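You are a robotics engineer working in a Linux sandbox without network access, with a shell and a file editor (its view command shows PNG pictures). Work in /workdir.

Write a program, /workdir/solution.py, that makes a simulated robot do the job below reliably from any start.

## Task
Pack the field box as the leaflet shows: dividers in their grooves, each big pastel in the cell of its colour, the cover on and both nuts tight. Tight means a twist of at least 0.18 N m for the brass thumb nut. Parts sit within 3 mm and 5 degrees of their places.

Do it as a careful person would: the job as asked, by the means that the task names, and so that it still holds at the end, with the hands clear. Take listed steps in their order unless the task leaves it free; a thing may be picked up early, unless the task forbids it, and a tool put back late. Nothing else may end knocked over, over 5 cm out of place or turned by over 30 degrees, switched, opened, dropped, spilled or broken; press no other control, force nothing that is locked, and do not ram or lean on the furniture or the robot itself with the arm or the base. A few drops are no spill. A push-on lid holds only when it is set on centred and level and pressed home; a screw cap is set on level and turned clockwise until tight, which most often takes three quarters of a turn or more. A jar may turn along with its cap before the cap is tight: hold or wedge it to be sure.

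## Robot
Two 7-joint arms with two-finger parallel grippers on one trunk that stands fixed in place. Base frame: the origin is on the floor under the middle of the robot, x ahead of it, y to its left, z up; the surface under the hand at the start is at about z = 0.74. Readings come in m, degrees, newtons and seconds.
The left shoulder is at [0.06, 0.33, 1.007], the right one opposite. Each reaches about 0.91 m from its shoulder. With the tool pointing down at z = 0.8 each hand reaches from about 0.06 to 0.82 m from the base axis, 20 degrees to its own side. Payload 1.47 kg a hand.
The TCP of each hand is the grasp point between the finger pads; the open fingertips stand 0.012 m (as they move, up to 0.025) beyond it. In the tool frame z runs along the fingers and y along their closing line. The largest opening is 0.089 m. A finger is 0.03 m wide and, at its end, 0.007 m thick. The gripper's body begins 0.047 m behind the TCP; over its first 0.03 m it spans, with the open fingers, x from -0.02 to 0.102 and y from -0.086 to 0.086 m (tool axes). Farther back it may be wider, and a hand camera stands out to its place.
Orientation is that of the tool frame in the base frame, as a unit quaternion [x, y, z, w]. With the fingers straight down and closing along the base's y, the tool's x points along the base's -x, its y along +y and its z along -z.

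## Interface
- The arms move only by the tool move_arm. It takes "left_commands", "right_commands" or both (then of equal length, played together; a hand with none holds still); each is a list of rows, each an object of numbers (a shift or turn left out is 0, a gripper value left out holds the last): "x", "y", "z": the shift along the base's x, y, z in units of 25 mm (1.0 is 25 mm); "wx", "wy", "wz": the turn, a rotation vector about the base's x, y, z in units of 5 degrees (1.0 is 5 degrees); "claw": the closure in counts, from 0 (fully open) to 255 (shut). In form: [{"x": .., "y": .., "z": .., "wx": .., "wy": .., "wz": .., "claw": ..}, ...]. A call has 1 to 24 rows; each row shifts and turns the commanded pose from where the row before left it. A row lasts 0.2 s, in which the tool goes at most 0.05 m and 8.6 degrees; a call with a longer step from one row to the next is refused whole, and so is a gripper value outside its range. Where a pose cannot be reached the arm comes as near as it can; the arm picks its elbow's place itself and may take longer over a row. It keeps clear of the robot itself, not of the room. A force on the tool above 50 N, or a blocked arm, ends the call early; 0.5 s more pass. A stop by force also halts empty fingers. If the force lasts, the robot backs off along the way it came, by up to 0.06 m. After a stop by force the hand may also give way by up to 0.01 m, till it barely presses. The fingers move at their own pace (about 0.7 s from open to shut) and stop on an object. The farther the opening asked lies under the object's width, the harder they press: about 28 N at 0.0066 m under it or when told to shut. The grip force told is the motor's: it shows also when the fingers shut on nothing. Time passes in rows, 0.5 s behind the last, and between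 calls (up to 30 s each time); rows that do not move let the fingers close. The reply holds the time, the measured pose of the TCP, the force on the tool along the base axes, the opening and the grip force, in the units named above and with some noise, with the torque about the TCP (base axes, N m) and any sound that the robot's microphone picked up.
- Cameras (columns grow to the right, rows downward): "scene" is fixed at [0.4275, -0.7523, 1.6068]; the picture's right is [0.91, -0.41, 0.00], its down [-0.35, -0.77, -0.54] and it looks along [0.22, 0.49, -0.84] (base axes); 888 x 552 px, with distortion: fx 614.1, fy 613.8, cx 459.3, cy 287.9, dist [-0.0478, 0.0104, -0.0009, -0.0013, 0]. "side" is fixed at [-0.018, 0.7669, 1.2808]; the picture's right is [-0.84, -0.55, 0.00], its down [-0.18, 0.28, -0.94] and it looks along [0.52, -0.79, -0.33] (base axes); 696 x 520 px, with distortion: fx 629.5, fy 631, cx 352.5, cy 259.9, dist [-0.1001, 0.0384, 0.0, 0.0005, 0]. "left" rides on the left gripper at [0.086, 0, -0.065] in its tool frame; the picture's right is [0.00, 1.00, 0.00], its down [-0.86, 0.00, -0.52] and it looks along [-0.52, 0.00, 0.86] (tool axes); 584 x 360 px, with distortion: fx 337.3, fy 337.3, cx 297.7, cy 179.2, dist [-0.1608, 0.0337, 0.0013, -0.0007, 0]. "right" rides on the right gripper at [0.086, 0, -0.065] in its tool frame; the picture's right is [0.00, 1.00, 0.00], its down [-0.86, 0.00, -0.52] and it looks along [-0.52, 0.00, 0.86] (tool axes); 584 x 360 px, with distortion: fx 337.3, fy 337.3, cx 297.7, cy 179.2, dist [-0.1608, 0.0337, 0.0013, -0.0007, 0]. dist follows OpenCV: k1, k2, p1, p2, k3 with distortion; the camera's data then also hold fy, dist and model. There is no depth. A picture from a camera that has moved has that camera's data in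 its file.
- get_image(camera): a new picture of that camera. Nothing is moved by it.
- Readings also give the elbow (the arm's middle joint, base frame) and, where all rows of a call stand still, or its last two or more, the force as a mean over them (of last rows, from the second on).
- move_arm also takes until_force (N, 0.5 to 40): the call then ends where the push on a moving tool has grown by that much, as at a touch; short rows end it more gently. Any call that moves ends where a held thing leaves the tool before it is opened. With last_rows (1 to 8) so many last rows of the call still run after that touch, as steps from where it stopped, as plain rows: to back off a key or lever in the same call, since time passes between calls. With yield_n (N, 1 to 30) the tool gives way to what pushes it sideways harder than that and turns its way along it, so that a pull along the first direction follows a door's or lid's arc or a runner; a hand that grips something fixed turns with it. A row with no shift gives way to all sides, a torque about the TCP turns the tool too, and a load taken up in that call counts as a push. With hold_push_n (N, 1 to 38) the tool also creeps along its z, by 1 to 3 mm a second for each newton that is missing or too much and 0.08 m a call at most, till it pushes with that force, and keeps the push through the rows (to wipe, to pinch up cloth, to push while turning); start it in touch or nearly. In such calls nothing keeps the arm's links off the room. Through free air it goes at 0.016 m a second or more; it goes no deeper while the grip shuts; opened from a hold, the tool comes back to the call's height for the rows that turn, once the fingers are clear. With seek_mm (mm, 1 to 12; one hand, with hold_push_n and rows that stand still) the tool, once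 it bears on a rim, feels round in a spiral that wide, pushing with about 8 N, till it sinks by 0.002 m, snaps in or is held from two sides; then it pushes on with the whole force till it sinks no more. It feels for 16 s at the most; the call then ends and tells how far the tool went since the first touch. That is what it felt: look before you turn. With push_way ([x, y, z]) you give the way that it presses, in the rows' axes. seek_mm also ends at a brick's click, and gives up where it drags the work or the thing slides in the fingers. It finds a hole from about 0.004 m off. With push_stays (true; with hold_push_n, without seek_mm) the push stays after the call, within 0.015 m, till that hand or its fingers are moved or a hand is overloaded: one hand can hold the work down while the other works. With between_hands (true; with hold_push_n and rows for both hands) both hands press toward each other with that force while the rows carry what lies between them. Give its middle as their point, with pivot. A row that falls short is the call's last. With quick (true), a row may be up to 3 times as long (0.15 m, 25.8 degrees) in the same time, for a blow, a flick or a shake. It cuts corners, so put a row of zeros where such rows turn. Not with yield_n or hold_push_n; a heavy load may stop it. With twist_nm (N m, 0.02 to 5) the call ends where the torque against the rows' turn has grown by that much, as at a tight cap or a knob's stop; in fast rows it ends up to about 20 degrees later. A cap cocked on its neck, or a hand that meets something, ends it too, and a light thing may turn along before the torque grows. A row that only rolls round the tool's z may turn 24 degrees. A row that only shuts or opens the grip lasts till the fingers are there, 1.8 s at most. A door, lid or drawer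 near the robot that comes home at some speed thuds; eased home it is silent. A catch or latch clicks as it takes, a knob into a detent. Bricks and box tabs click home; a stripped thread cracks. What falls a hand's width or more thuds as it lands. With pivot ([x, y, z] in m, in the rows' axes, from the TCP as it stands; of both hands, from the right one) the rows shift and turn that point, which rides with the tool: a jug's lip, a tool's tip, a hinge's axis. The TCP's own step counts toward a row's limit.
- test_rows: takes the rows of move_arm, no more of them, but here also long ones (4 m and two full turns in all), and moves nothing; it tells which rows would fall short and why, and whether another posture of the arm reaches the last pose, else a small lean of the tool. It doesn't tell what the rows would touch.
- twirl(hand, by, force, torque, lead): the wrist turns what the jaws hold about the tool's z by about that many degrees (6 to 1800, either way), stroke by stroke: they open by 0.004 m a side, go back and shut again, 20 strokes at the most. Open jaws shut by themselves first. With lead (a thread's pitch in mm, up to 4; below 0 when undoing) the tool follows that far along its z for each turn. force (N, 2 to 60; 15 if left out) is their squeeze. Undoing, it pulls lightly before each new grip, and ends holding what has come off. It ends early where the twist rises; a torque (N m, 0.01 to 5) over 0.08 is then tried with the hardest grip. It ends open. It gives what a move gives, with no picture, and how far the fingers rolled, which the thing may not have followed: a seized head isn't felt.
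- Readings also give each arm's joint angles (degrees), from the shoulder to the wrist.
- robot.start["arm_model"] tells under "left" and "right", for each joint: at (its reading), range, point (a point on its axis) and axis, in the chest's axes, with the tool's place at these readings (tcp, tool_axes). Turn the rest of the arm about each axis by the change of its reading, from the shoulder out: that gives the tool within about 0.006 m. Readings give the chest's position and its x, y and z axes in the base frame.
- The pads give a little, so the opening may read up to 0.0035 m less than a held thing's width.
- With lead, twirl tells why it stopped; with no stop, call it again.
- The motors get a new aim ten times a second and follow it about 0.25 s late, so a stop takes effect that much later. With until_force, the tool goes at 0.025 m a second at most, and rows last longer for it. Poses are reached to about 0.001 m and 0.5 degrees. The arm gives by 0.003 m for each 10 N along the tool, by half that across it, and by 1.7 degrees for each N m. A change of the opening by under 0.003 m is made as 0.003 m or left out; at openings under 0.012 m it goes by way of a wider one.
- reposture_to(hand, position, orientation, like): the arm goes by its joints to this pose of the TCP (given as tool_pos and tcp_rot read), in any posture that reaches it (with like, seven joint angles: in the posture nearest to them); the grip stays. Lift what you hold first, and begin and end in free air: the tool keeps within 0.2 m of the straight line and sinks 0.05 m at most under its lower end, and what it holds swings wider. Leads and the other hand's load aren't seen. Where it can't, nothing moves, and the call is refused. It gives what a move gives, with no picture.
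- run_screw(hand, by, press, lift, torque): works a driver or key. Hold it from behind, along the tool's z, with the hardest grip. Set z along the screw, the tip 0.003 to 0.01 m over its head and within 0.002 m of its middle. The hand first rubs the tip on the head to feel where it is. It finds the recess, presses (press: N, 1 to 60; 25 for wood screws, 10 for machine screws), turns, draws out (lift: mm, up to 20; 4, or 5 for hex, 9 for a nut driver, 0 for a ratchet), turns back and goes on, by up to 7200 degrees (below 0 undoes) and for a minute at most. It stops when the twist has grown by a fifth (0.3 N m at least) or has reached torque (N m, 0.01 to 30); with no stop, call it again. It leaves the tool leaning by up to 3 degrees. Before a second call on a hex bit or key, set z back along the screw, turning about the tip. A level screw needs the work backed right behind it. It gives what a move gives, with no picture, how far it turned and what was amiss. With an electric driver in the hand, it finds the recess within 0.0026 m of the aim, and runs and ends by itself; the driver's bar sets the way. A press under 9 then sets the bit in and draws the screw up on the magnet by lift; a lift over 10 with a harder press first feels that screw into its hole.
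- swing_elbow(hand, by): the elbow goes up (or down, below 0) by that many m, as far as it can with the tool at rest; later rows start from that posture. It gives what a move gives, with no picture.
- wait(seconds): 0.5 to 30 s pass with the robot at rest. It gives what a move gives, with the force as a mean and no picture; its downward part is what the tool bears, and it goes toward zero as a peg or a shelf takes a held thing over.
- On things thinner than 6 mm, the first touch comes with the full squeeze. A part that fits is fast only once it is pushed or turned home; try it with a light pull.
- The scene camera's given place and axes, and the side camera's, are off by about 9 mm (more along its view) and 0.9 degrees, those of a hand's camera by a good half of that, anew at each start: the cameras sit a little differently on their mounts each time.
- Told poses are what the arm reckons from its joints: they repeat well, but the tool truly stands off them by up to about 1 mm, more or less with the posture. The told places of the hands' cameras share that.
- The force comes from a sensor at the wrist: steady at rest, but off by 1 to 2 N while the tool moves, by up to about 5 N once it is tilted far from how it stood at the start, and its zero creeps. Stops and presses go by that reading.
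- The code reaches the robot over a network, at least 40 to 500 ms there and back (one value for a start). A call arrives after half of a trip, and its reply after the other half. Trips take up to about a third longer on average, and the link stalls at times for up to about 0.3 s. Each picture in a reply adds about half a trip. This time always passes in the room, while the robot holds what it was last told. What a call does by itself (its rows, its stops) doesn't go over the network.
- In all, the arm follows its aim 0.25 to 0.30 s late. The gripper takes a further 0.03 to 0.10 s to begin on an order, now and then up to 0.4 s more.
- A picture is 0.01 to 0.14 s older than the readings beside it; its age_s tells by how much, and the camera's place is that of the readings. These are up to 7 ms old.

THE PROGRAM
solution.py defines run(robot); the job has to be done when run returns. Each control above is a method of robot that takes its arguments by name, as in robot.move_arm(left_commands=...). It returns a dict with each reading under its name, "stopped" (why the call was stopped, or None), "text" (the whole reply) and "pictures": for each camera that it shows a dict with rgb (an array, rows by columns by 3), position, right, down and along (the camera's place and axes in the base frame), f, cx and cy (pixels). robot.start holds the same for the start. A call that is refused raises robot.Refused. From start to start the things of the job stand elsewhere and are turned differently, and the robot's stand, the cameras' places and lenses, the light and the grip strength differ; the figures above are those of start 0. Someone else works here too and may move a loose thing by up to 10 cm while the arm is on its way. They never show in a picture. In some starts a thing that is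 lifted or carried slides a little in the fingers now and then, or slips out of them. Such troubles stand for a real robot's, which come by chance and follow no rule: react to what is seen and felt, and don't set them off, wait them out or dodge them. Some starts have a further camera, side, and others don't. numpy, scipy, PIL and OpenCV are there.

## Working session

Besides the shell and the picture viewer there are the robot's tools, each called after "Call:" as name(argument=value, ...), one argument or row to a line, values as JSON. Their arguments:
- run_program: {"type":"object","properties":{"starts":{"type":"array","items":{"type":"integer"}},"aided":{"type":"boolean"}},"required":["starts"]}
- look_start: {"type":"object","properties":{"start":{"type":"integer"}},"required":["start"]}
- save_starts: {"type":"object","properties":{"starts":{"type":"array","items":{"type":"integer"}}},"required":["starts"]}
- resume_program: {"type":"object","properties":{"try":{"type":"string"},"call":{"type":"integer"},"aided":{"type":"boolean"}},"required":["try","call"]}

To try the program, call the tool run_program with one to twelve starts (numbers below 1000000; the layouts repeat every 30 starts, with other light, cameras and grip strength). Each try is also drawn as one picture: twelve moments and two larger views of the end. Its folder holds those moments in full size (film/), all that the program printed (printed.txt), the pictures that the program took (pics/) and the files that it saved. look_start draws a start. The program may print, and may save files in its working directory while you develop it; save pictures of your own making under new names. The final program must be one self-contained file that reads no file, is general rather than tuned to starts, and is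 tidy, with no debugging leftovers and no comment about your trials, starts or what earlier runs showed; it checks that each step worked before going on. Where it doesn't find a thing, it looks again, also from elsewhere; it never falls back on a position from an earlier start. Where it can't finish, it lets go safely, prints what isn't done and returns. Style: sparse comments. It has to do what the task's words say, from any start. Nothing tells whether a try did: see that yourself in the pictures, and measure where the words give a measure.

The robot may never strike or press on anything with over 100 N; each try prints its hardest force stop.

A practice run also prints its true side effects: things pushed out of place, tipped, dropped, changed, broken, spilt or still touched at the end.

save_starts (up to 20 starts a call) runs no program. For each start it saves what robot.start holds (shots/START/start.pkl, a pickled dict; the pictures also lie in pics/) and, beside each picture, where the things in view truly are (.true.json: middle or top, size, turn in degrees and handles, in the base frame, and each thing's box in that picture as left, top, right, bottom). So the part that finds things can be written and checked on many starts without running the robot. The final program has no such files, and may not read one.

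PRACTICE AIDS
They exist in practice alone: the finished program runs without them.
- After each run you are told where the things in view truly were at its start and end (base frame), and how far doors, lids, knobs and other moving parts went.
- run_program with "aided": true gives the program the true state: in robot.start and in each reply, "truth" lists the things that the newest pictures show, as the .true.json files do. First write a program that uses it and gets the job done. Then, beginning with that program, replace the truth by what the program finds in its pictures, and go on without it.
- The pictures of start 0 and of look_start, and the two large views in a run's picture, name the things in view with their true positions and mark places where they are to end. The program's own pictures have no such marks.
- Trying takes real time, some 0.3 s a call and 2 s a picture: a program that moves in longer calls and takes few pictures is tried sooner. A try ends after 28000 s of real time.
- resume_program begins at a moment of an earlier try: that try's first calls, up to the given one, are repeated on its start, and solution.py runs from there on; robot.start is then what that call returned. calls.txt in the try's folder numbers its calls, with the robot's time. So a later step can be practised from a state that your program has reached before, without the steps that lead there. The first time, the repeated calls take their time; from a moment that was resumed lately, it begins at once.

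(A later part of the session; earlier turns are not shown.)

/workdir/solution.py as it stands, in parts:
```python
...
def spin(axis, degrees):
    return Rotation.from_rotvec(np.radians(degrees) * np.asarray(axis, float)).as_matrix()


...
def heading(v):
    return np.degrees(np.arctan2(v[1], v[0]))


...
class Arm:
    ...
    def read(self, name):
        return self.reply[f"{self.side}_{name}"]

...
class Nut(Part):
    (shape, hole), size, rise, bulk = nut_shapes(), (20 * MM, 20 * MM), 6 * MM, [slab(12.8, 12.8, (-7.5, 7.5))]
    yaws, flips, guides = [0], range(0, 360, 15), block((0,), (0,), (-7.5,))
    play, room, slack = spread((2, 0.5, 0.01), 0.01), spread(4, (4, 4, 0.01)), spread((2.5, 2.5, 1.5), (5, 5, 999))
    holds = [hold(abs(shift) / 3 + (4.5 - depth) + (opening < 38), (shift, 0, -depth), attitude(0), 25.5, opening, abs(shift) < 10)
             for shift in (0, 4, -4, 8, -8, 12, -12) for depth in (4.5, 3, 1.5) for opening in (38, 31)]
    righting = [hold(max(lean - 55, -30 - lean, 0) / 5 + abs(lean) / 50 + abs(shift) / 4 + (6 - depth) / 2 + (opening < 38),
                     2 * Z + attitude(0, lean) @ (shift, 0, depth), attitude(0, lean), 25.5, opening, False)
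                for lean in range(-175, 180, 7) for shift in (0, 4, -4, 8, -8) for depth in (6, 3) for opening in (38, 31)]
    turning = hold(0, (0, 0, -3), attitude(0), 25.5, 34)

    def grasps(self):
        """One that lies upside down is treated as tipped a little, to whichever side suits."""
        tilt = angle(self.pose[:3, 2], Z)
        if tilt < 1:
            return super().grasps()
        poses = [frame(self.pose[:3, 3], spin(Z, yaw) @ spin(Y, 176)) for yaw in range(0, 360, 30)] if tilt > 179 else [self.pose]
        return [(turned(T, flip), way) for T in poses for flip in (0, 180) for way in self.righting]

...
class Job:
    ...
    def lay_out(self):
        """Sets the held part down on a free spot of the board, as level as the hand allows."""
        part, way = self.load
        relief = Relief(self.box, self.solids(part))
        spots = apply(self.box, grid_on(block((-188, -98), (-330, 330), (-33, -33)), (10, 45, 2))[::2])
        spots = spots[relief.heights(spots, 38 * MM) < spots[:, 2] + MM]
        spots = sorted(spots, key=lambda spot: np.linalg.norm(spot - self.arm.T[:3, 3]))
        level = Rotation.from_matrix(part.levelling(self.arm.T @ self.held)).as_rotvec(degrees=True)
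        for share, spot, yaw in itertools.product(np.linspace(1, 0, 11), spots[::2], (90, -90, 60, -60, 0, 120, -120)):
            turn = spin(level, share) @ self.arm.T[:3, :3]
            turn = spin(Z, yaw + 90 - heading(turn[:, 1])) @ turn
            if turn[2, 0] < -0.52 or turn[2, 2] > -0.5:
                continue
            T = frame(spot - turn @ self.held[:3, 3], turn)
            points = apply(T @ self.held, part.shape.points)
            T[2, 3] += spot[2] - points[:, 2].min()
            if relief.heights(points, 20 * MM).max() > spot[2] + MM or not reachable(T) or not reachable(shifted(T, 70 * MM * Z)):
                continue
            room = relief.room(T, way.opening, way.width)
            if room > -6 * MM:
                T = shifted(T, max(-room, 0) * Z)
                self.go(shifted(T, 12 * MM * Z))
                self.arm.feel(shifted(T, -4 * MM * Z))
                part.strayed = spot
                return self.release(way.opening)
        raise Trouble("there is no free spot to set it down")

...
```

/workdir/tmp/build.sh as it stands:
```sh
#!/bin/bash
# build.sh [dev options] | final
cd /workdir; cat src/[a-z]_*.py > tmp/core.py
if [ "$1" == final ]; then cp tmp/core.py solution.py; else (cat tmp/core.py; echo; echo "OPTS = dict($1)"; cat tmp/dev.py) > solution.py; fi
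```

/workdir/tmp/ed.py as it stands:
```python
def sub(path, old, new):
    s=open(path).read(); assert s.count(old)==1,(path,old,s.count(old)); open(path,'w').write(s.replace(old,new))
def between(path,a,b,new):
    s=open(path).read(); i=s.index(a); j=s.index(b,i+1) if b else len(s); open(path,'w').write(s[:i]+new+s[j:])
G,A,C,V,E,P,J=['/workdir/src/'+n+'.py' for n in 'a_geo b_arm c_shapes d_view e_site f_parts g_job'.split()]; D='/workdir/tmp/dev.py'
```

Call:
resume_program(
  try="027_start14",
  call=787,
  aided=true,
)

```text
start 14: the program ran to its end; ended at 2180 s after 443 calls; force stops 0; side effects: none; picture: runs/029_start14/film.png
truly, at the start (base frame, m): long divider middle [0.598, -0.2, 0.763], turned -90.0 degrees; short divider middle [0.613, 0.06, 0.763], turned -90.0 degrees; short divider middle [0.555, 0.06, 0.763], turned -90.0 degrees; short divider middle [0.568, -0.46, 0.763], turned -90.0 degrees; big yellow pastel middle [0.501, -0.515, 0.758], turned -10.0 degrees; big orange pastel middle [0.616, -0.467, 0.761], turned -178.0 degrees; big red pastel middle [0.668, -0.37, 0.761], turned 0.0 degrees; big brown pastel middle [0.768, -0.427, 0.761], turned 0.0 degrees; big green pastel middle [0.656, -0.595, 0.75], turned -8.0 degrees; big teal pastel middle [0.768, -0.37, 0.761], turned 0.0 degrees; big blue pastel middle [0.741, -0.6, 0.75], turned 10.0 degrees; big purple pastel middle [0.668, -0.427, 0.761], turned 0.0 degrees; field box cover middle [0.741, 0.055, 0.767], turned -90.0 degrees; brass thumb nut middle [0.603, -0.358, 0.758], turned 171.0 degrees; brass thumb nut middle [0.504, -0.28, 0.752], turned -36.0 degrees; packing board middle [0.673, -0.2, 0.749], turned -90.0 degrees
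truly, at the end (base frame, m): field box cover middle [0.731, -0.199, 0.801], turned -90.0 degrees; brass thumb nut middle [0.602, -0.293, 0.758], turned -157.0 degrees; brass thumb nut middle [0.542, -0.374, 0.758], turned -23.0 degrees; packing board middle [0.673, -0.2, 0.749], turned -90.0 degrees; walnut field box middle [0.731, -0.199, 0.777], turned -90.0 degrees; field box leaflet middle [0.941, -0.4, 0.873], turned -90.0 degrees
Not done: nut, nut
```

```bash
cd /workdir; grep -v steered runs/029_start14/log.txt | cut -c1-200 | head -100
```

```text
== nut call 787 t=1259 real=1
   sight nut strayed 2 views to 1 r 0.03 (696.0 -329.5 758.7 y0.0 p-0.0 t180.0)  ERR(-0.0 0.5 0.7 y-17.0 tilt180) cpu 1
  located nut (696.0 -329.5 758.7 y0.0 p-0.0 t180.0)  ERR(-0.0 0.5 0.7 y-17.0 tilt180)
  chose 29.46 [696.0 -334.2 779.7|-8.0 0.0 90.0] rel [3.2 0.0 -21.3|-0.0 -168.0 0.0] (0.025500000000000002, 0.038, False, 0.0) [ 11  29  -4 100   1  37   5]
    797 r grip 0.0 -> 24.0 F [0.2, 0.0, 0.1] z 780.3
    802 r feel [602.8 -353.4 779.9|44.6 -0.2 90.0] e [-0.3  0.4  4.3] [-0.  -0.1 -0.1] F [-0.2, -0.5, 0.1] w 24.0 TOUCH 
    803 r grip 38.0 -> 38.4 F [-0.4, -0.5, 0.0] z 779.8
== nut call 804 t=1292 real=45
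   sight nut strayed 2 views to 4 r 0.03 (601.9 -322.1 757.8 y0.0 p-0.0 t180.0)  ERR(-0.1 -0.1 -0.2 y-25.0 tilt180) cpu 2
  located nut (601.9 -322.1 757.8 y0.0 p-0.0 t180.0)  ERR(-0.1 -0.1 -0.2 y-25.0 tilt180)
  chose 29.00 [602.4 -322.1 777.9|0.0 1.0 0.0] rel [-1.9 0.0 -20.0|-0.0 -175.0 0.0] (0.025500000000000002, 0.038, False, 0.0) [  6  33  -1  87 -12  60 100]
    816 r grip 0.0 -> 24.3 F [0.5, 0.0, -0.2] z 777.7
    821 r feel [602.2 -335.2 778.5|51.6 0.0 90.1] e [-0.6 -0.3  4. ] [-0.2  0.1  0.1] F [-0.6, -0.4, 0.2] w 24.3 TOUCH 
    822 r grip 38.0 -> 38.4 F [-0.6, -0.5, -0.1] z 778.5
== nut call 823 t=1334 real=96
   sight nut strayed 2 views to 7 r 0.03 (602.4 -308.9 758.6 y0.0 p-0.0 t180.0)  ERR(0.4 0.1 0.6 y-22.0 tilt180) cpu 1
  located nut (602.4 -308.9 758.6 y0.0 p-0.0 t180.0)  ERR(0.4 0.1 0.6 y-22.0 tilt180)
  chose 28.46 [601.7 -308.9 779.1|0.0 8.0 0.0] rel [-0.7 0.0 -20.5|-0.0 -168.0 0.0] (0.025500000000000002, 0.038, False, 0.0) [-44  11  41 125   5  46 -97]
    834 r grip 0.0 -> 24.0 F [0.4, 0.0, 0.0] z 779.7
    839 r feel [602.8 -320.9 779.5|44.5 0.2 90.1] e [-0.3  0.4  3.9] [-0.2 -0.1  0.1] F [-0.4, -0.2, 0.6] w 24.0 TOUCH 
    840 r grip 38.0 -> 38.4 F [-0.3, -0.2, -0.1] z 779.5
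== nut call 841 t=1371 real=143
   sight nut strayed 2 views to 10 r 0.03 (602.0 -292.1 758.0 y-0.0 p-0.0 t180.0)  ERR(-0.0 -0.1 0.0 y-24.0 tilt180) cpu 1
  located nut (602.0 -292.1 758.0 y-0.0 p-0.0 t180.0)  ERR(-0.0 -0.1 0.0 y-24.0 tilt180)
  chose 29.00 [602.5 -292.1 778.2|0.0 1.0 0.0] rel [-1.9 0.0 -20.0|-0.0 -175.0 0.0] (0.025500000000000002, 0.038, False, 0.0) [-48  13  46 125   4  46 -95]
    852 r grip 0.0 -> 24.0 F [0.6, 0.2, 0.1] z 778.9
    857 r feel [603.4 -320.3 778.3|51.8 -0.4 90.0] e [ 0.2 -0.1  3.5] [-0.  -0.1 -0.2] F [-0.1, -0.1, 0.5] w 24.0 TOUCH 
    858 r grip 38.0 -> 38.4 F [-0.3, -0.1, -0.1] z 778.3
== nut call 859 t=1408 real=192
      861 reposture_to None t=1413 [0.5802, -0.2502, 0.9806] [  8  10   0 101   0  67   8] []
   sight nut strayed 2 views to 13 r 0.03 (603.4 -292.9 758.7 y-0.0 p-0.0 t180.0)  ERR(0.4 0.1 0.7 y-23.0 tilt180) cpu 1
  located nut (603.4 -292.9 758.7 y-0.0 p-0.0 t180.0)  ERR(0.4 0.1 0.7 y-23.0 tilt180)
  chose 27.92 [601.6 -292.9 780.1|0.0 15.0 0.0] rel [0.4 0.0 -21.5|-0.0 -161.0 0.0] (0.025500000000000002, 0.038, False, 0.0) [ -16    9   14  124   13   47 -101]
    871 r grip 0.0 -> 24.0 F [0.7, -0.2, 0.0] z 780.2
    876 r feel [603.9 -323.3 780.3|38.1 -0.2 90.0] e [ 1.6 -1.   4. ] [ 0.1  0.2 -0.1] F [-0.1, 0.1, 0.1] w 24.0 TOUCH 
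    877 r grip 38.0 -> 38.4 F [-0.1, -0.1, 0.0] z 780.3
== nut call 878 t=1450 real=243
   sight nut strayed 2 views to 16 r 0.03 (603.6 -293.8 758.6 y0.0 p-0.0 t180.0)  ERR(-0.4 0.2 0.6 y-22.0 tilt180) cpu 1
  located nut (603.6 -293.8 758.6 y0.0 p-0.0 t180.0)  ERR(-0.4 0.2 0.6 y-22.0 tilt180)
  chose 28.46 [602.9 -293.8 779.1|0.0 8.0 0.0] rel [-0.7 0.0 -20.5|-0.0 -168.0 0.0] (0.025500000000000002, 0.038, False, 0.0) [ -19    9   17  123   12   48 -100]
    889 r grip 0.0 -> 24.0 F [0.6, 0.0, -0.5] z 779.3
    894 r feel [602.4 -321.1 779.7|45.1 -0.1 89.8] e [-0.1 -0.4  4.2] [-0.2 -0.  -0.1] F [0.2, -0.3, -0.2] w 24.0 TOUCH 
    895 r grip 38.0 -> 38.4 F [-0.1, -0.3, -0.2] z 779.6
== nut call 896 t=1488 real=292
   sight nut strayed 3 views to 20 r 0.17 (464.9 -307.1 747.0 y0.0 p0.0 t180.0)  ERR(-0.1 -0.1 0.0 y20.0 tilt180) cpu 4
   sight nut strayed 2 views to 22 r 0.03 (465.2 -307.2 747.2 y-0.0 p0.0 t180.0)  ERR(0.2 -0.2 0.2 y20.0 tilt180) cpu 1
  located nut (465.2 -307.2 747.2 y-0.0 p0.0 t180.0)  ERR(0.2 -0.2 0.2 y20.0 tilt180)
  chose 29.00 [465.7 -307.2 767.3|0.0 1.0 0.0] rel [-1.9 0.0 -20.0|-0.0 -175.0 0.0] (0.025500000000000002, 0.038, False, 0.0) [-16  -8  30 150   3  25  11]
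    913 r grip 0.0 -> 24.0 F [0.9, -0.4, -0.3] z 767.2
    918 r feel [542.7 -288.0 778.8|-51.3 0.3 -89.6] e [-0.   0.5  4.2] [0.3 0.3 0.1] F [1.6, 0.4, -0.6] w 24.0 TOUCH 
    919 r grip 38.0 -> 38.4 F [1.5, 0.2, -0.8] z 778.8
== nut call 920 t=1536 real=353
   sight nut strayed 2 views to 25 r 0.03 (542.1 -313.4 757.8 y-0.0 p-0.0 t180.0)  ERR(0.1 -0.4 -0.2 y22.0 tilt180) cpu 1
   sight nut strayed 2 views to 25 r 0.03 (602.2 -293.6 758.1 y0.0 p-0.0 t180.0)  ERR(0.2 -0.6 0.1 y-23.0 tilt180) cpu 1
  located nut (542.1 -313.4 757.8 y-0.0 p-0.0 t180.0)  ERR(0.1 -0.4 -0.2 y22.0 tilt180)
  chose 29.00 [542.6 -313.4 778.0|0.0 1.0 -0.0] rel [-1.9 0.0 -20.0|-0.0 -175.0 0.0] (0.025500000000000002, 0.038, False, 0.0) [-95  19  93 137 -10  44 -84]
    932 r grip 0.0 -> 24.0 F [0.7, 0.1, -0.5] z 778.5
    937 r feel [542.8 -302.2 779.0|-52.1 1.4 -89.1] e [-0.2  0.2  4. ] [-0.2  0.3 -0. ] F [1.7, 0.7, -0.4] w 24.0 TOUCH 
    938 r grip 38.0 -> 38.4 F [1.5, 0.4, -0.9] z 779.0
== nut call 939 t=1579 real=407
   sight nut strayed 2 views to 28 r 0.03 (541.3 -329.1 758.1 y0.0 p-0.0 t180.0)  ERR(0.3 -0.1 0.1 y23.0 tilt180) cpu 1
   sight nut strayed 2 views to 28 r 0.03 (602.6 -293.5 758.0 y0.0 p0.0 t180.0)  ERR(0.6 -0.5 -0.0 y-23.0 tilt180) cpu 1
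  located nut (541.3 -329.1 758.1 y0.0 p-0.0 t180.0)  ERR(0.3 -0.1 0.1 y23.0 tilt180)
  chose 29.00 [541.8 -329.1 778.2|0.0 1.0 -0.0] rel [-1.9 0.0 -20.0|-0.0 -175.0 0.0] (0.025500000000000002, 0.038, False, 0.0) [-16  25  26 104 -27  56 110]
    950 r grip 0.0 -> 24.0 F [0.6, 0.1, -0.1] z 778.8
    955 r feel [542.6 -317.2 779.0|-52.0 -1.1 -90.8] e [0.2 0.3 4. ] [-0.3 -0.1 -0. ] F [1.6, 0.3, -0.9] w 24.0 TOUCH 
    956 r grip 38.0 -> 38.4 F [1.6, 0.3, -1.0] z 778.9
== nut call 957 t=1617 real=459
   sight nut strayed 2 views to 31 r 0.03 (543.6 -343.9 757.8 y-0.0 p0.0 t180.0)  ERR(0.6 0.1 -0.2 y22.0 tilt180) cpu 1
   sight nut strayed 2 views to 31 r 0.03 (602.2 -293.6 758.2 y0.0 p0.0 t180.0)  ERR(0.2 -0.6 0.2 y-23.0 tilt180) cpu 1
  located nut (543.6 -343.9 757.8 y-0.0 p0.0 t180.0)  ERR(0.6 0.1 -0.2 y22.0 tilt180)
  chose 29.00 [544.1 -343.9 778.0|0.0 1.0 0.0] rel [-1.9 0.0 -20.0|-0.0 -175.0 0.0] (0.025500000000000002, 0.038, False, 0.0) [-97  27  92 136 -20  47 -78]
    969 r grip 0.0 -> 24.0 F [1.0, 0.1, -0.2] z 777.8
    974 r feel [542.8 -332.7 778.7|-51.9 -0.1 -90.4] e [0.7 0.8 4.1] [-0.1 -0.1 -0.2] F [1.6, 0.4, -0.6] w 24.0 TOUCH 
    975 r grip 38.0 -> 38.4 F [1.6, 0.4, -0.8] z 778.7
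== nut call 976 t=1660 real=512
   sight nut strayed 2 views to 34 r 0.03 (542.9 -357.9 757.9 y0.0 p0.0 t180.0)  ERR(-0.1 0.1 -0.1 y23.0 tilt180) cpu 1
  located nut (542.9 -357.9 757.9 y0.0 p0.0 t180.0)  ERR(-0.1 0.1 -0.1 y23.0 tilt180)
  chose 29.00 [543.4 -357.9 778.1|0.0 1.0 0.0] rel [-1.9 0.0 -20.0|-0.0 -175.0 0.0] (0.025500000000000002, 0.038, False, 0.0) [-22  26  29 103 -29  57 111]
    987 r grip 0.0 -> 24.0 F [0.9, 0.3, -0.5] z 778.1
    992 r feel [543.1 -348.5 778.6|-52.1 0.3 -89.8] e [-0.2 -0.4  4.2] [-0.1  0.4 -0. ] F [1.7, 0.5, -0.7] w 24.0 TOUCH 
    993 r grip 38.0 -> 38.4 F [1.6, 0.4, -0.9] z 778.6
== nut call 994 t=1696 real=558
   sight nut strayed 2 views to 37 r 0.03 (542.7 -374.7 758.3 y0.0 p0.0 t180.0)  ERR(-0.3 -0.7 0.3 y22.0 tilt180) cpu 1
  located nut (542.7 -374.7 758.3 y0.0 p0.0 t180.0)  ERR(-0.3 -0.7 0.3 y22.0 tilt180)
  chose 29.00 [543.3 -374.7 778.4|0.0 1.0 -0.0] rel [-1.9 0.0 -20.0|-0.0 -175.0 0.0] (0.025500000000000002, 0.038, False, 0.0) [-22  25  27 104 -28  56 109]
    1005 r grip 0.0 -> 24.0 F [0.9, -0.1, -0.4] z 779.2
    1010 r feel [542.7 -347.4 778.8|-52.3 -0.8 -90.9] e [0.5 0.1 3.9] [-0.   0.1 -0.2] F [1.5, 0.7, -0.8] w 24.0 TOUCH 
    1011 r grip 38.0 -> 38.4 F [1.3, 0.6, -1.0] z 778.6
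== nut call 1012 t=1733 real=606
   sight nut strayed 2 views to 40 r 0.03 (602.5 -293.7 758.3 y-0.0 p-0.0 t180.0)  ERR(0.5 -0.7 0.3 y-23.0 tilt180) cpu 1
  located nut (602.5 -293.7 758.3 y-0.0 p-0.0 t180.0)  ERR(0.5 -0.7 0.3 y-23.0 tilt180)
  chose 29.00 [603.0 -293.7 778.5|0.0 1.0 -0.0] rel [-1.9 0.0 -20.0|-0.0 -175.0 0.0] (0.025500000000000002, 0.038, False, 0.0) [-32  22  46 120 -31  36  34]
    1023 r grip 0.0 -> 24.0 F [0.6, 0.5, -0.5] z 778.3
    1028 r feel [601.9 -319.2 778.5|51.5 -0.0 90.4] e [-0.9  0.2  4. ] [-0.3 -0.2  0.2] F [0.1, 0.3, -0.2] w 24.0 TOUCH 
    1029 r grip 38.0 -> 38.4 F [-0.3, 0.2, -0.3] z 778.5
== nut call 1030 t=1770 real=650
      1032 reposture_to None t=1775 [0.5803, -0.2502, 0.9804] [  8  10   0 101   0  67   8] []
   sight nut strayed 2 views to 43 r 0.03 (602.1 -292.1 758.6 y-0.0 p-0.0 t180.0)  ERR(0.1 -0.1 0.6 y-23.0 tilt180) cpu 1
  located nut (602.1 -292.1 758.6 y-0.0 p-0.0 t180.0)  ERR(0.1 -0.1 0.6 y-23.0 tilt180)
```

```bash
cd /workdir/tmp && cat > e11.py <<'E'
from ed import *
sub(J,'''        for share, spot, yaw in itertools.product(np.linspace(1, 0, 11), spots[::2], (90, -90, 60, -60, 0, 120, -120)):
            turn = spin(level, share) @ self.arm.T[:3, :3]
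            turn = spin(Z, yaw + 90 - heading(turn[:, 1])) @ turn
            if turn[2, 0] < -0.52 or turn[2, 2] > -0.5:
                continue
''','''        turns = [spin(level, share) @ self.arm.T[:3, :3] for share in np.linspace(1, 0, 2 + int(np.linalg.norm(level) / 4))]
        turns = [turn for turn in turns if turn[2, 0] > -0.52 and turn[2, 2] < -0.5]
        for turn, spot, yaw in itertools.product(turns, spots[::2], (90, -90, 60, -60, 0, 120, -120)):
            turn = spin(Z, yaw + 90 - heading(turn[:, 1])) @ turn
''')
sub(P,'for depth in (6, 3) for opening in (38, 31)]','for depth in (6, 3, 0.5) for opening in (38, 31)]')
sub(P,'for yaw in range(0, 360, 30)] if','for yaw in range(0, 360, 45)] if')
E
python e11.py; cd ..; bash tmp/build.sh "limit=1500, state='027_start14/state_787'" && python -c "import ast;ast.parse(open('solution.py').read())"
```

```text
(no output)
```

Call:
resume_program(
  try="027_start14",
  call=787,
  aided=true,
)

```text
start 14: the program ran to its end; ended at 1853 s after 156 calls; force stops 0; side effects: none; picture: runs/030_start14/film.png
truly, at the start (base frame, m): long divider middle [0.598, -0.2, 0.763], turned -90.0 degrees; short divider middle [0.613, 0.06, 0.763], turned -90.0 degrees; short divider middle [0.555, 0.06, 0.763], turned -90.0 degrees; short divider middle [0.568, -0.46, 0.763], turned -90.0 degrees; big yellow pastel middle [0.501, -0.515, 0.758], turned -10.0 degrees; big orange pastel middle [0.616, -0.467, 0.761], turned -178.0 degrees; big red pastel middle [0.668, -0.37, 0.761], turned 0.0 degrees; big brown pastel middle [0.768, -0.427, 0.761], turned 0.0 degrees; big green pastel middle [0.656, -0.595, 0.75], turned -8.0 degrees; big teal pastel middle [0.768, -0.37,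 0.761], turned 0.0 degrees; big blue pastel middle [0.741, -0.6, 0.75], turned 10.0 degrees; big purple pastel middle [0.668, -0.427, 0.761], turned 0.0 degrees; field box cover middle [0.741, 0.055, 0.767], turned -90.0 degrees; brass thumb nut middle [0.603, -0.358, 0.758], turned 171.0 degrees; brass thumb nut middle [0.504, -0.28, 0.752], turned -36.0 degrees; packing board middle [0.673, -0.2, 0.749], turned -90.0 degrees
truly, at the end (base frame, m): field box cover middle [0.73, -0.199, 0.801], turned -90.0 degrees; brass thumb nut middle [0.731, -0.1, 0.798], turned -83.0 degrees; walnut field box middle [0.731, -0.199, 0.777], turned -90.0 degrees; packing board middle [0.673, -0.2, 0.749], turned -90.0 degrees; blue painting t-shirt middle [0.953, -0.023, 0.784], its own corners (two of the hem, then the upper outer ends) [[1.047, -0.015, 0.744], [0.943, -0.041, 0.742], [1.034, 0.106, 0.752], [1.022, -0.082, 0.741]], the middle of its top edge [0.843, 0.009, 0.745], 12% lying open; field box leaflet middle [0.941, -0.4, 0.873], turned -90.0 degrees
The field box is packed.
```

```bash
cd /workdir; grep -v "steered\|sight" runs/030_start14/log.txt | cut -c1-200 | head -90
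```

```text
== nut call 787 t=1259 real=0
  located nut (696.0 -329.5 758.7 y0.0 p-0.0 t180.0)  ERR(-0.0 0.5 0.7 y-17.0 tilt180)
  chose 24.55 [696.0 -337.6 781.3|36.0 -0.0 -90.0] rel [-9.7 0.0 -22.0|-0.0 -140.0 0.0] (0.025500000000000002, 0.038, False, 0.0) [ 11  29  -4 100   1  37   5]
    797 r grip 0.0 -> 24.0 F [-1.0, 0.2, 2.4] z 781.6
    802 r feel [603.2 -356.5 777.4|57.7 -0.2 90.2] e [-0.1  0.8  4.1] [-0.1 -0.1 -0. ] F [-0.4, -0.9, 0.7] w 24.0 TOUCH 
    803 r grip 38.0 -> 38.1 F [-0.2, -0.6, 0.1] z 777.3
== nut call 804 t=1296 real=51
  located nut (603.1 -332.9 762.3 y-90.5 p-88.8 t91.2)  ERR(0.1 0.1 -0.7 y0.5 tilt90)
  chose 4.32 [603.2 -326.4 782.5|-35.2 0.3 89.5] rel [-20.3 0.0 6.1|0.0 -56.0 0.0] (0.025500000000000002, 0.031, False, 0.0) [  7  33  -3  87 -11  59 100]
    816 r grip 0.0 -> 24.0 F [0.7, 0.0, -0.4] z 782.1
    821 r feel [603.5 -318.5 780.8|-28.1 -0.2 -90.0] e [0.  0.2 4.4] [ 0.2 -0.   0.1] F [0.9, 0.1, -0.3] w 24.0 TOUCH 
    822 r grip 31.0 -> 31.4 F [0.9, -0.1, -0.5] z 780.7
== nut call 823 t=1341 real=104
  located nut (603.5 -328.9 758.6 y-0.0 p-0.0 t0.0)  ERR(0.5 0.1 0.6 y22.0 tilt0)
  chose 0.00 [603.5 -328.9 779.2|0.0 0.0 -0.0] rel [0.0 0.0 20.6|0.0 0.0 0.0] (0.025500000000000002, 0.038, True, 0.0) [  6  34  -2  87 -12  59 100]
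    834 r grip 0.0 -> 24.0 F [0.6, -0.6, 0.0] z 779.6
   held [0.6 0.1 -0.0|-0.0 -0.0 -0.0] 0.84  ERR(0.7 -0.2 0.3 y21.9 tilt1)
   stud [0.3 0.3 -0.0|0.0 0.0 -0.0] 0.92
    849 r feel [731.5 -298.5 825.9|-0.1 0.2 -14.9] e [ 0.3  0.3 12.2] [ 0.1 -0.  -0. ] F [0.7, 0.0, -0.2] w 24.0 TOUCH 
    850 r grip 38.0 -> 38.4 F [0.6, -0.1, -0.4] z 825.8
      853 twirl None t=1430 [0.7308, -0.2989, 0.8243] [ 1 49  2 67 -2 63 19] ['fingers rolled: 720.0', 'strokes: 6']
      855 twirl None t=1482 [0.7307, -0.2989, 0.821] [ 2 50  0 66  0 64 18] ['fingers rolled: 720.0', 'strokes: 6']
      857 twirl None t=1535 [0.7312, -0.2991, 0.8194] [ 3 49  0 68  0 62 18] ['fingers rolled: 720.0', 'strokes: 6']
      859 twirl the twist at the wrist rose to the torque asked for t=1548 [0.7306, -0.2991, 0.8208] [ 5 49 -3 68  3 62 34] ['fingers rolled: 10.0', 'strokes: 2']
    860 r grip 34.0 -> 33.3 F [0.7, 0.1, -0.6] z 820.8
  in place nut True [-0.4 -0.9 0.9|-0.4 1.3 -0.0] 0.87  OFF(-0.3 0.7 0.0 y33) ERR(-0.2 -0.5 0.5 y-33.0 tilt0)
== nut call 865 t=1555 real=478
  located nut (465.2 -307.0 747.4 y-0.0 p0.0 t180.0)  ERR(0.2 -0.0 0.4 y20.0 tilt180)
  chose 26.09 [470.3 -307.0 770.8|0.0 29.0 0.0] rel [-6.7 0.0 -23.0|-0.0 -147.0 0.0] (0.025500000000000002, 0.038, False, 0.0) [  7  -7   6 150  -5  25  18]
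    881 r grip 0.0 -> 24.0 F [0.2, -0.2, -0.2] z 770.1
    886 r feel [543.0 -281.8 778.1|-53.3 0.2 -90.4] e [-0.2  0.3  3.8] [ 0.   0.2 -0.3] F [1.4, 0.1, -0.7] w 24.0 TOUCH 
    887 r grip 38.0 -> 38.4 F [1.4, 0.2, -0.8] z 778.1
== nut call 888 t=1599 real=523
  located nut (543.7 -301.1 762.8 y88.2 p-89.6 t90.4)  ERR(0.7 -0.1 -0.2 y0.2 tilt90)
  chose 2.56 [543.2 -316.4 778.7|62.3 -2.0 88.2] rel [16.0 0.0 15.1|0.0 28.0 0.0] (0.025500000000000002, 0.038, False, 0.0) [ -23   -1   21  137   17   46 -105]
    900 r grip 0.0 -> 24.0 F [0.0, -0.5, -0.2] z 778.6
    905 r feel [542.7 -334.0 780.6|23.9 0.0 -90.2] e [-0.1 -0.3  4.4] [ 0.2  0.  -0.2] F [-0.2, -0.2, -0.2] w 24.0 TOUCH 
    906 r grip 38.0 -> 38.4 F [0.4, -0.1, -0.5] z 780.6
== nut call 907 t=1638 real=562
  located nut (542.6 -320.0 757.9 y0.0 p-0.0 t0.0)  ERR(0.6 -0.0 -0.1 y-22.0 tilt0)
  chose 0.00 [542.6 -320.0 778.5|-0.0 0.0 0.0] rel [0.0 0.0 20.6|0.0 0.0 0.0] (0.025500000000000002, 0.038, True, 0.0) [ -22    0   17  137   17   45 -106]
    918 r grip 0.0 -> 24.0 F [0.8, 0.0, -0.4] z 778.0
   held [-0.1 0.0 -0.0|0.0 -0.0 0.0] 0.89  ERR(-0.6 -0.3 -1.3 y-22.9 tilt0)
   stud [-0.2 -1.3 -0.0|0.0 0.0 0.0] 0.84
    927 r feel [730.1 -100.3 824.2|-0.2 0.2 -0.5] e [-0.2 -0.3 11.4] [-0.2  0.1  0. ] F [2.1, 0.8, -0.3] w 24.0 TOUCH 
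    928 r grip 38.0 -> 38.1 F [0.8, 0.2, -0.4] z 824.2
      931 twirl None t=1728 [0.7305, -0.1, 0.8229] [16 59  5 49 -4 69 20] ['fingers rolled: 720.0', 'strokes: 6']
      933 twirl None t=1780 [0.7312, -0.0994, 0.8217] [18 63  2 43 -2 73 20] ['fingers rolled: 720.0', 'strokes: 6']
      935 twirl None t=1832 [0.7306, -0.0995, 0.8199] [18 62  2 45 -2 72 20] ['fingers rolled: 720.0', 'strokes: 6']
      937 twirl the twist at the wrist rose to the torque asked for t=1846 [0.7316, -0.1, 0.8208] [19 62  0 45  0 72 33] ['fingers rolled: 7.0', 'strokes: 2']
    938 r grip 34.0 -> 33.3 F [0.5, 0.6, -0.7] z 820.8
  in place nut True [0.0 0.1 0.8|-0.7 1.2 0.0] 0.87  OFF(0.2 0.3 0.0 y7) ERR(-0.3 -0.0 0.4 y-7.0 tilt0)
END t=1853 cpu=16 []
```

```bash
cd /workdir && grep -h -A3 "forced drop of .* pastel" runs/027_*/log.txt | grep -v "move: it slipped\|STOP" | cut -c1-150 | head -5; grep -h "sight .* pastel strayed 3" runs/027_*/log.txt | cut -c1-170; grep -h "!!" runs/027_*/log.txt | sort | uniq -c; awk 'length>140{print FILENAME": "FNR": "length}' src/*.py
```

```text
  ** forced drop of green pastel row 0 of 3
== green pastel call 192 t=343 real=500
   sight green pastel strayed 3 views to 38 r 0.17 (706.6 -524.9 760.2 y67.0 p0.0 t0.0)  ERR(0.6 0.1 -0.8 y-0.0 tilt0) cpu 4
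--
  ** forced drop of blue pastel row 1 of 2
   sight green pastel strayed 3 views to 38 r 0.17 (706.6 -524.9 760.2 y67.0 p0.0 t0.0)  ERR(0.6 0.1 -0.8 y-0.0 tilt0) cpu 4
   sight blue pastel strayed 3 views to 59 r 0.17 (763.5 -216.0 768.4 y0.8 p-0.0 t0.0)  OFF(-4.0 5.0 0.0 y1) ERR(0.5 -0.0 -0.6 y-0.2 tilt0) cpu 5
   sight yellow pastel strayed 3 views to 75 r 0.17 (689.2 -126.1 771.2 y-2.7 p6.2 t6.2)  OFF(-4.0 8.0 0.0 y0) ERR(-1.8 -1.1 2.2 y-2.7 tilt151) cpu 5
   sight green pastel strayed 3 views to 38 r 0.17 (410.5 -576.9 749.6 y140.9 p-0.0 t0.0)  ERR(-0.5 0.1 -0.4 y-0.1 tilt0) cpu 4
   sight blue pastel strayed 3 views to 58 r 0.17 (542.9 -350.0 760.4 y87.5 p0.0 t0.0)  ERR(-0.1 -1.0 -0.6 y0.5 tilt0) cpu 4
   sight purple pastel strayed 3 views to 72 r 0.17 (569.8 -443.4 760.6 y20.0 p-0.0 t0.0)  ERR(0.8 0.6 -0.4 y0.0 tilt0) cpu 4
   sight yellow pastel strayed 3 views to 86 r 0.17 (644.0 -136.8 768.7 y5.7 p-0.0 t0.0)  OFF(-1.0 -4.0 0.0 y6) ERR(-0.0 0.2 -0.3 y-0.3 tilt0) cpu 4
   sight red pastel strayed 3 views to 104 r 0.17 (622.2 -369.3 760.6 y-5.5 p-0.0 t0.0)  ERR(0.2 -0.3 -0.4 y-0.5 tilt27) cpu 3
   sight blue pastel strayed 3 views to 62 r 0.17 (823.9 -346.4 761.0 y117.4 p-1.2 t1.2)  ERR(-0.1 0.6 0.0 y-0.6 tilt179) cpu 4
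   sight orange pastel strayed 3 views to 93 r 0.17 (638.4 -458.6 761.9 y48.7 p3.1 t3.1)  ERR(-0.6 -0.6 -1.1 y-0.3 tilt6) cpu 4
   sight green pastel strayed 3 views to 38 r 0.17 (654.6 -596.1 749.9 y3.7 p0.0 t0.0)  ERR(-0.4 -0.1 -0.1 y-0.3 tilt0) cpu 4
   sight blue pastel strayed 3 views to 66 r 0.17 (767.1 -221.5 771.0 y-3.8 p0.5 t0.5)  OFF(0.0 0.0 0.0 y-4) ERR(0.1 0.5 2.0 y0.2 tilt0) cpu 5
   sight yellow pastel strayed 3 views to 83 r 0.17 (692.6 -137.3 769.3 y-2.6 p-2.3 t2.3)  OFF(-3.0 -5.0 1.0 y-3) ERR(0.6 0.7 -0.7 y0.4 tilt28) cpu 5
   sight red pastel strayed 3 views to 103 r 0.17 (685.4 -267.5 782.5 y28.1 p-31.0 t31.0)  OFF(-11.0 -47.0 13.0 y28) ERR(1.4 0.5 0.5 y0.1 tilt36) cpu 4
     11   !! choose: the fingers have no room round it
     24   !! move: it slipped out of the fingers
      2   !! put_nut: it does not go on its stud
      1   !! take: the fingers met something
src/f_parts.py: 81: 145
src/f_parts.py: 83: 146
src/f_parts.py: 115: 147
src/g_job.py: 152: 143
src/g_job.py: 289: 145
```

```bash
cd /workdir && sed -n 70,140p src/c_shapes.py; sed -n 1,60p src/d_view.py
```

```text
def hand_blocks(width, margin=0.0):
    """The fingers in the tool frame."""
    y, z = width / 2 / MM, tip(width) / MM
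    half = [block((-15, 15), (y, y + 7), (z - 40, z)), block((-8, 8), (y, y + 14), (z - 45, z - 9.5)),
            block((-18, 18), (y, y + 30), (-47, z - 41))]
    return [b + [[-margin], [margin]] for b in half + [np.sort(b * (1, -1, 1), 0) for b in half]]


def finger_shape():
    """The outline of the open fingers as the hand camera sees it."""
    rims = [((11, 44.8, 11.9), (-11, 44.8, 11.9), Z), ((-15.35, 44.8, 6), (-15.35, 44.8, -14.5), -X),
            ((15, 52, 10), (15, 52, -2), Y), ((15, 47.5, 11.2), (15, 50, 11.2), Z), ((8, 58.2, -3), (8, 58.2, -20), Y)]
    return Shape(rims=[np.array(rim) * (1, s, 1) for rim in rims for s in (1, -1)], spacing=1.5)


def box_shape():
    """The origin is the middle of the rim; y runs from stud to stud."""
    notch = ((0, -2.45), (3.5, -2.45), (3.5, 2.45), (0, 2.45))
    side = [(70.1, -86.1, 0), *[(70.1 + d, y + s, 0) for y in (-44, 0, 44) for d, s in notch], (70.1, 86.1, 0),
            *[(-s, 86.1 + d, 0) for d, s in notch], (-70.1, 86.1, 0)]
    corners = [[(79, y, 0), (79, y, -33)] for y in (110, -110)]
    studs = [np.r_[ring(3, 0, 16), ring(3, 19, 16)] + (0, y, 0) for y in (100, -100)]
    return Shape(twice([side, *corners]) + [oblong(79, 110, 0)], [slab(79, 110, (-33, 0))], studs)


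def divider_shapes(half, notches, rim, stand):
    """The divider, its ends and notches alone, and the divider between the battens of its stand.

    The origin is the middle of the top edge; x runs along it. The notches are cut into the edge at height `rim`.
    """
    back = -25 - rim
    stops = [-half, *[x + s for x in notches for s in (-2.5, 2.5)], half]
    teeth = list(zip(stops[::2], stops[1::2]))
    blocks = [slab(half, 2, sorted((back, -12.5)))] + [block(t, (-2, 2), sorted((rim, -12.5))) for t in teeth]
    edges = [[(a, y, z), (b, y, z)] for a, b, z in [(*t, rim) for t in teeth] + [(-half, half, back)] for y in (2, -2)]
    marks = [closed([(x, 2, rim), (x, -2, rim), (x, -2, z), (x, 2, z)]) for x in stops for z in [back if abs(x) == half else -12.5]]
    battens = [[(-stand, y, -17), (stand, y, -17)] for y in (10.5, -10.5)]
    return (Shape(edges + marks, blocks), Shape(marks, blocks, spacing=1.4),
            Shape(edges + marks + battens, blocks + [slab(stand, 10.5, (-26, -17))]))


def cover_shape():
    """The origin is the middle of the plate's top; y runs from hole to hole."""
    holes = [closed(ring(3.9, 0, 16) + (0, y, 0)) for y in (99.8, -99.8)]
    handle = np.array(oblong(7.4, 39.4, 0) + oblong(7.4, 39.4, 26), float)
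    return Shape([oblong(78.7, 110, 0), *holes], [slab(7, 39, (0, 25))], [handle])


def pastel_shape():
    """x runs along it; its back is flattened."""
    rings = [ring(r, s * x, 24) for r, x in ((11, 26), (8, 29)) for s in (1, -1)]
    return Shape(rounds=[np.minimum(np.concatenate(rings)[:, [2, 0, 1]], (99, 99, 10))], spacing=3)


def nut_shapes():
    """The whole nut and its hole alone. The origin is its middle; z points from the boss to the top face."""
    drums = ((12.8, (-3.5, 7.5)), (7.9, (-7.5, -3.5)))
    lines = [closed(ring(r, z, n)) for r, z, n in ((3.1, 7.5, 12), (3.1, -7.5, 12), (12.8, 7.5, 24), (7.9, -7.5, 16))]
    blocks = [slab(x * r, y * r, z) for r, z in drums for x, y in ((0.92, 0.38), (0.7, 0.7), (0.38, 0.92))]
    hulls = [np.r_[ring(r, z[0], 24), ring(r, z[1], 24)] for r, z in drums]
    return Shape(lines, blocks, hulls, spacing=3), Shape(lines[:2], blocks)


def stud_shape():
    """The part that stands out of the cover, with the origin where the nut's middle belongs."""
    return Shape([], [slab(20, 20, (-20, -6))], [np.r_[ring(3, -14, 16), ring(3, 4.5, 16), ring(2, 5.5, 16)]], spacing=2)


FINGERS, BOX, STUD = finger_shape(), box_shape(), stud_shape()


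# ---------------------------------------------------------------- pictures and edge fitting

MOUNT = frame((0.08625, 0, -0.06381), np.array([[0, -0.85592, -0.51711], [1, 0, 0], [0, -0.51711, 0.85592]]))


# Each stuff's red-green and yellow-blue tint, with the grey board taken as white.
PAINTS = {"green": (-0.69, 0.57), "teal": (-0.91, -0.47), "blue": (-0.28, -1.16), "purple": (0.49, -0.53),
          "yellow": (0.25, 1.04), "orange": (0.92, 1.05), "red": (1.54, 0.79), "brown": (0.51, 0.50)}
TINTS = {**PAINTS, "brass": (0.35, 0.80), "wood": (0.28, 0.43), "dark wood": (0.32, 0.31), "grey": (0.0, 0.0),
         "cloth": (-0.24, -0.47)}
TABLE_TINT = 0.46


def tint_of(rgb):
    r, g, b = np.moveaxis(rgb / (rgb.mean(-1, keepdims=True) + 0.015), -1, 0)
    return np.stack([r - g, (r + g) / 2 - b], -1)


def sample(image, uv):
    uv = np.asarray(uv, np.float32)
    flat = uv.reshape(len(uv), -1, 2)
    values = cv2.remap(image, flat, None, cv2.INTER_LINEAR, borderMode=cv2.BORDER_REPLICATE)
    return values.reshape(uv.shape[:-1] + image.shape[2:])


class View:
    """A picture of the hand camera with the pose it was taken from."""

    def __init__(self, picture, width, mount=MOUNT, light=(128.0, 1.0)):
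        self.rgb = picture["rgb"].astype(np.float32)
        self.image = cv2.GaussianBlur(self.rgb, (0, 0), 0.7)
        axes = Rotation.from_matrix(np.c_[picture["right"], picture["down"], picture["along"]]).as_matrix()
        self.tool = frame(picture["position"], axes) @ inverse(MOUNT)
        self.focal = np.array([picture["f"], picture.get("fy", picture["f"])])
        self.centre = np.array([picture["cx"], picture["cy"]])
        self.dist = np.array(picture.get("dist", np.zeros(5)), float)
        self.width, self.mount, self.light = width, mount, light
        self.masks = {}

    @property
    def camera(self):
        return self.tool @ self.mount

    def pixels(self, points):
        """Where points in the camera's frame show."""
        x, y = np.clip(np.moveaxis(points[..., :2] / np.maximum(points[..., 2:], MM), -1, 0), -2, 2)
        k1, k2, p1, p2, k3 = self.dist
        r = x * x + y * y
        g = 1 + r * (k1 + r * (k2 + r * k3))
        bent = [x * g + 2 * p1 * x * y + p2 * (r + 2 * x * x), y * g + p1 * (r + 2 * y * y) + 2 * p2 * x * y]
        return np.stack(bent, -1) * self.focal + self.centre

    def project(self, points):
        return self.pixels(apply(inverse(self.camera), points))

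    def inside(self, uv, margin=2):
        return ((uv > margin) & (uv < np.array(self.rgb.shape[1::-1]) - 1 - margin)).all(-1)
```

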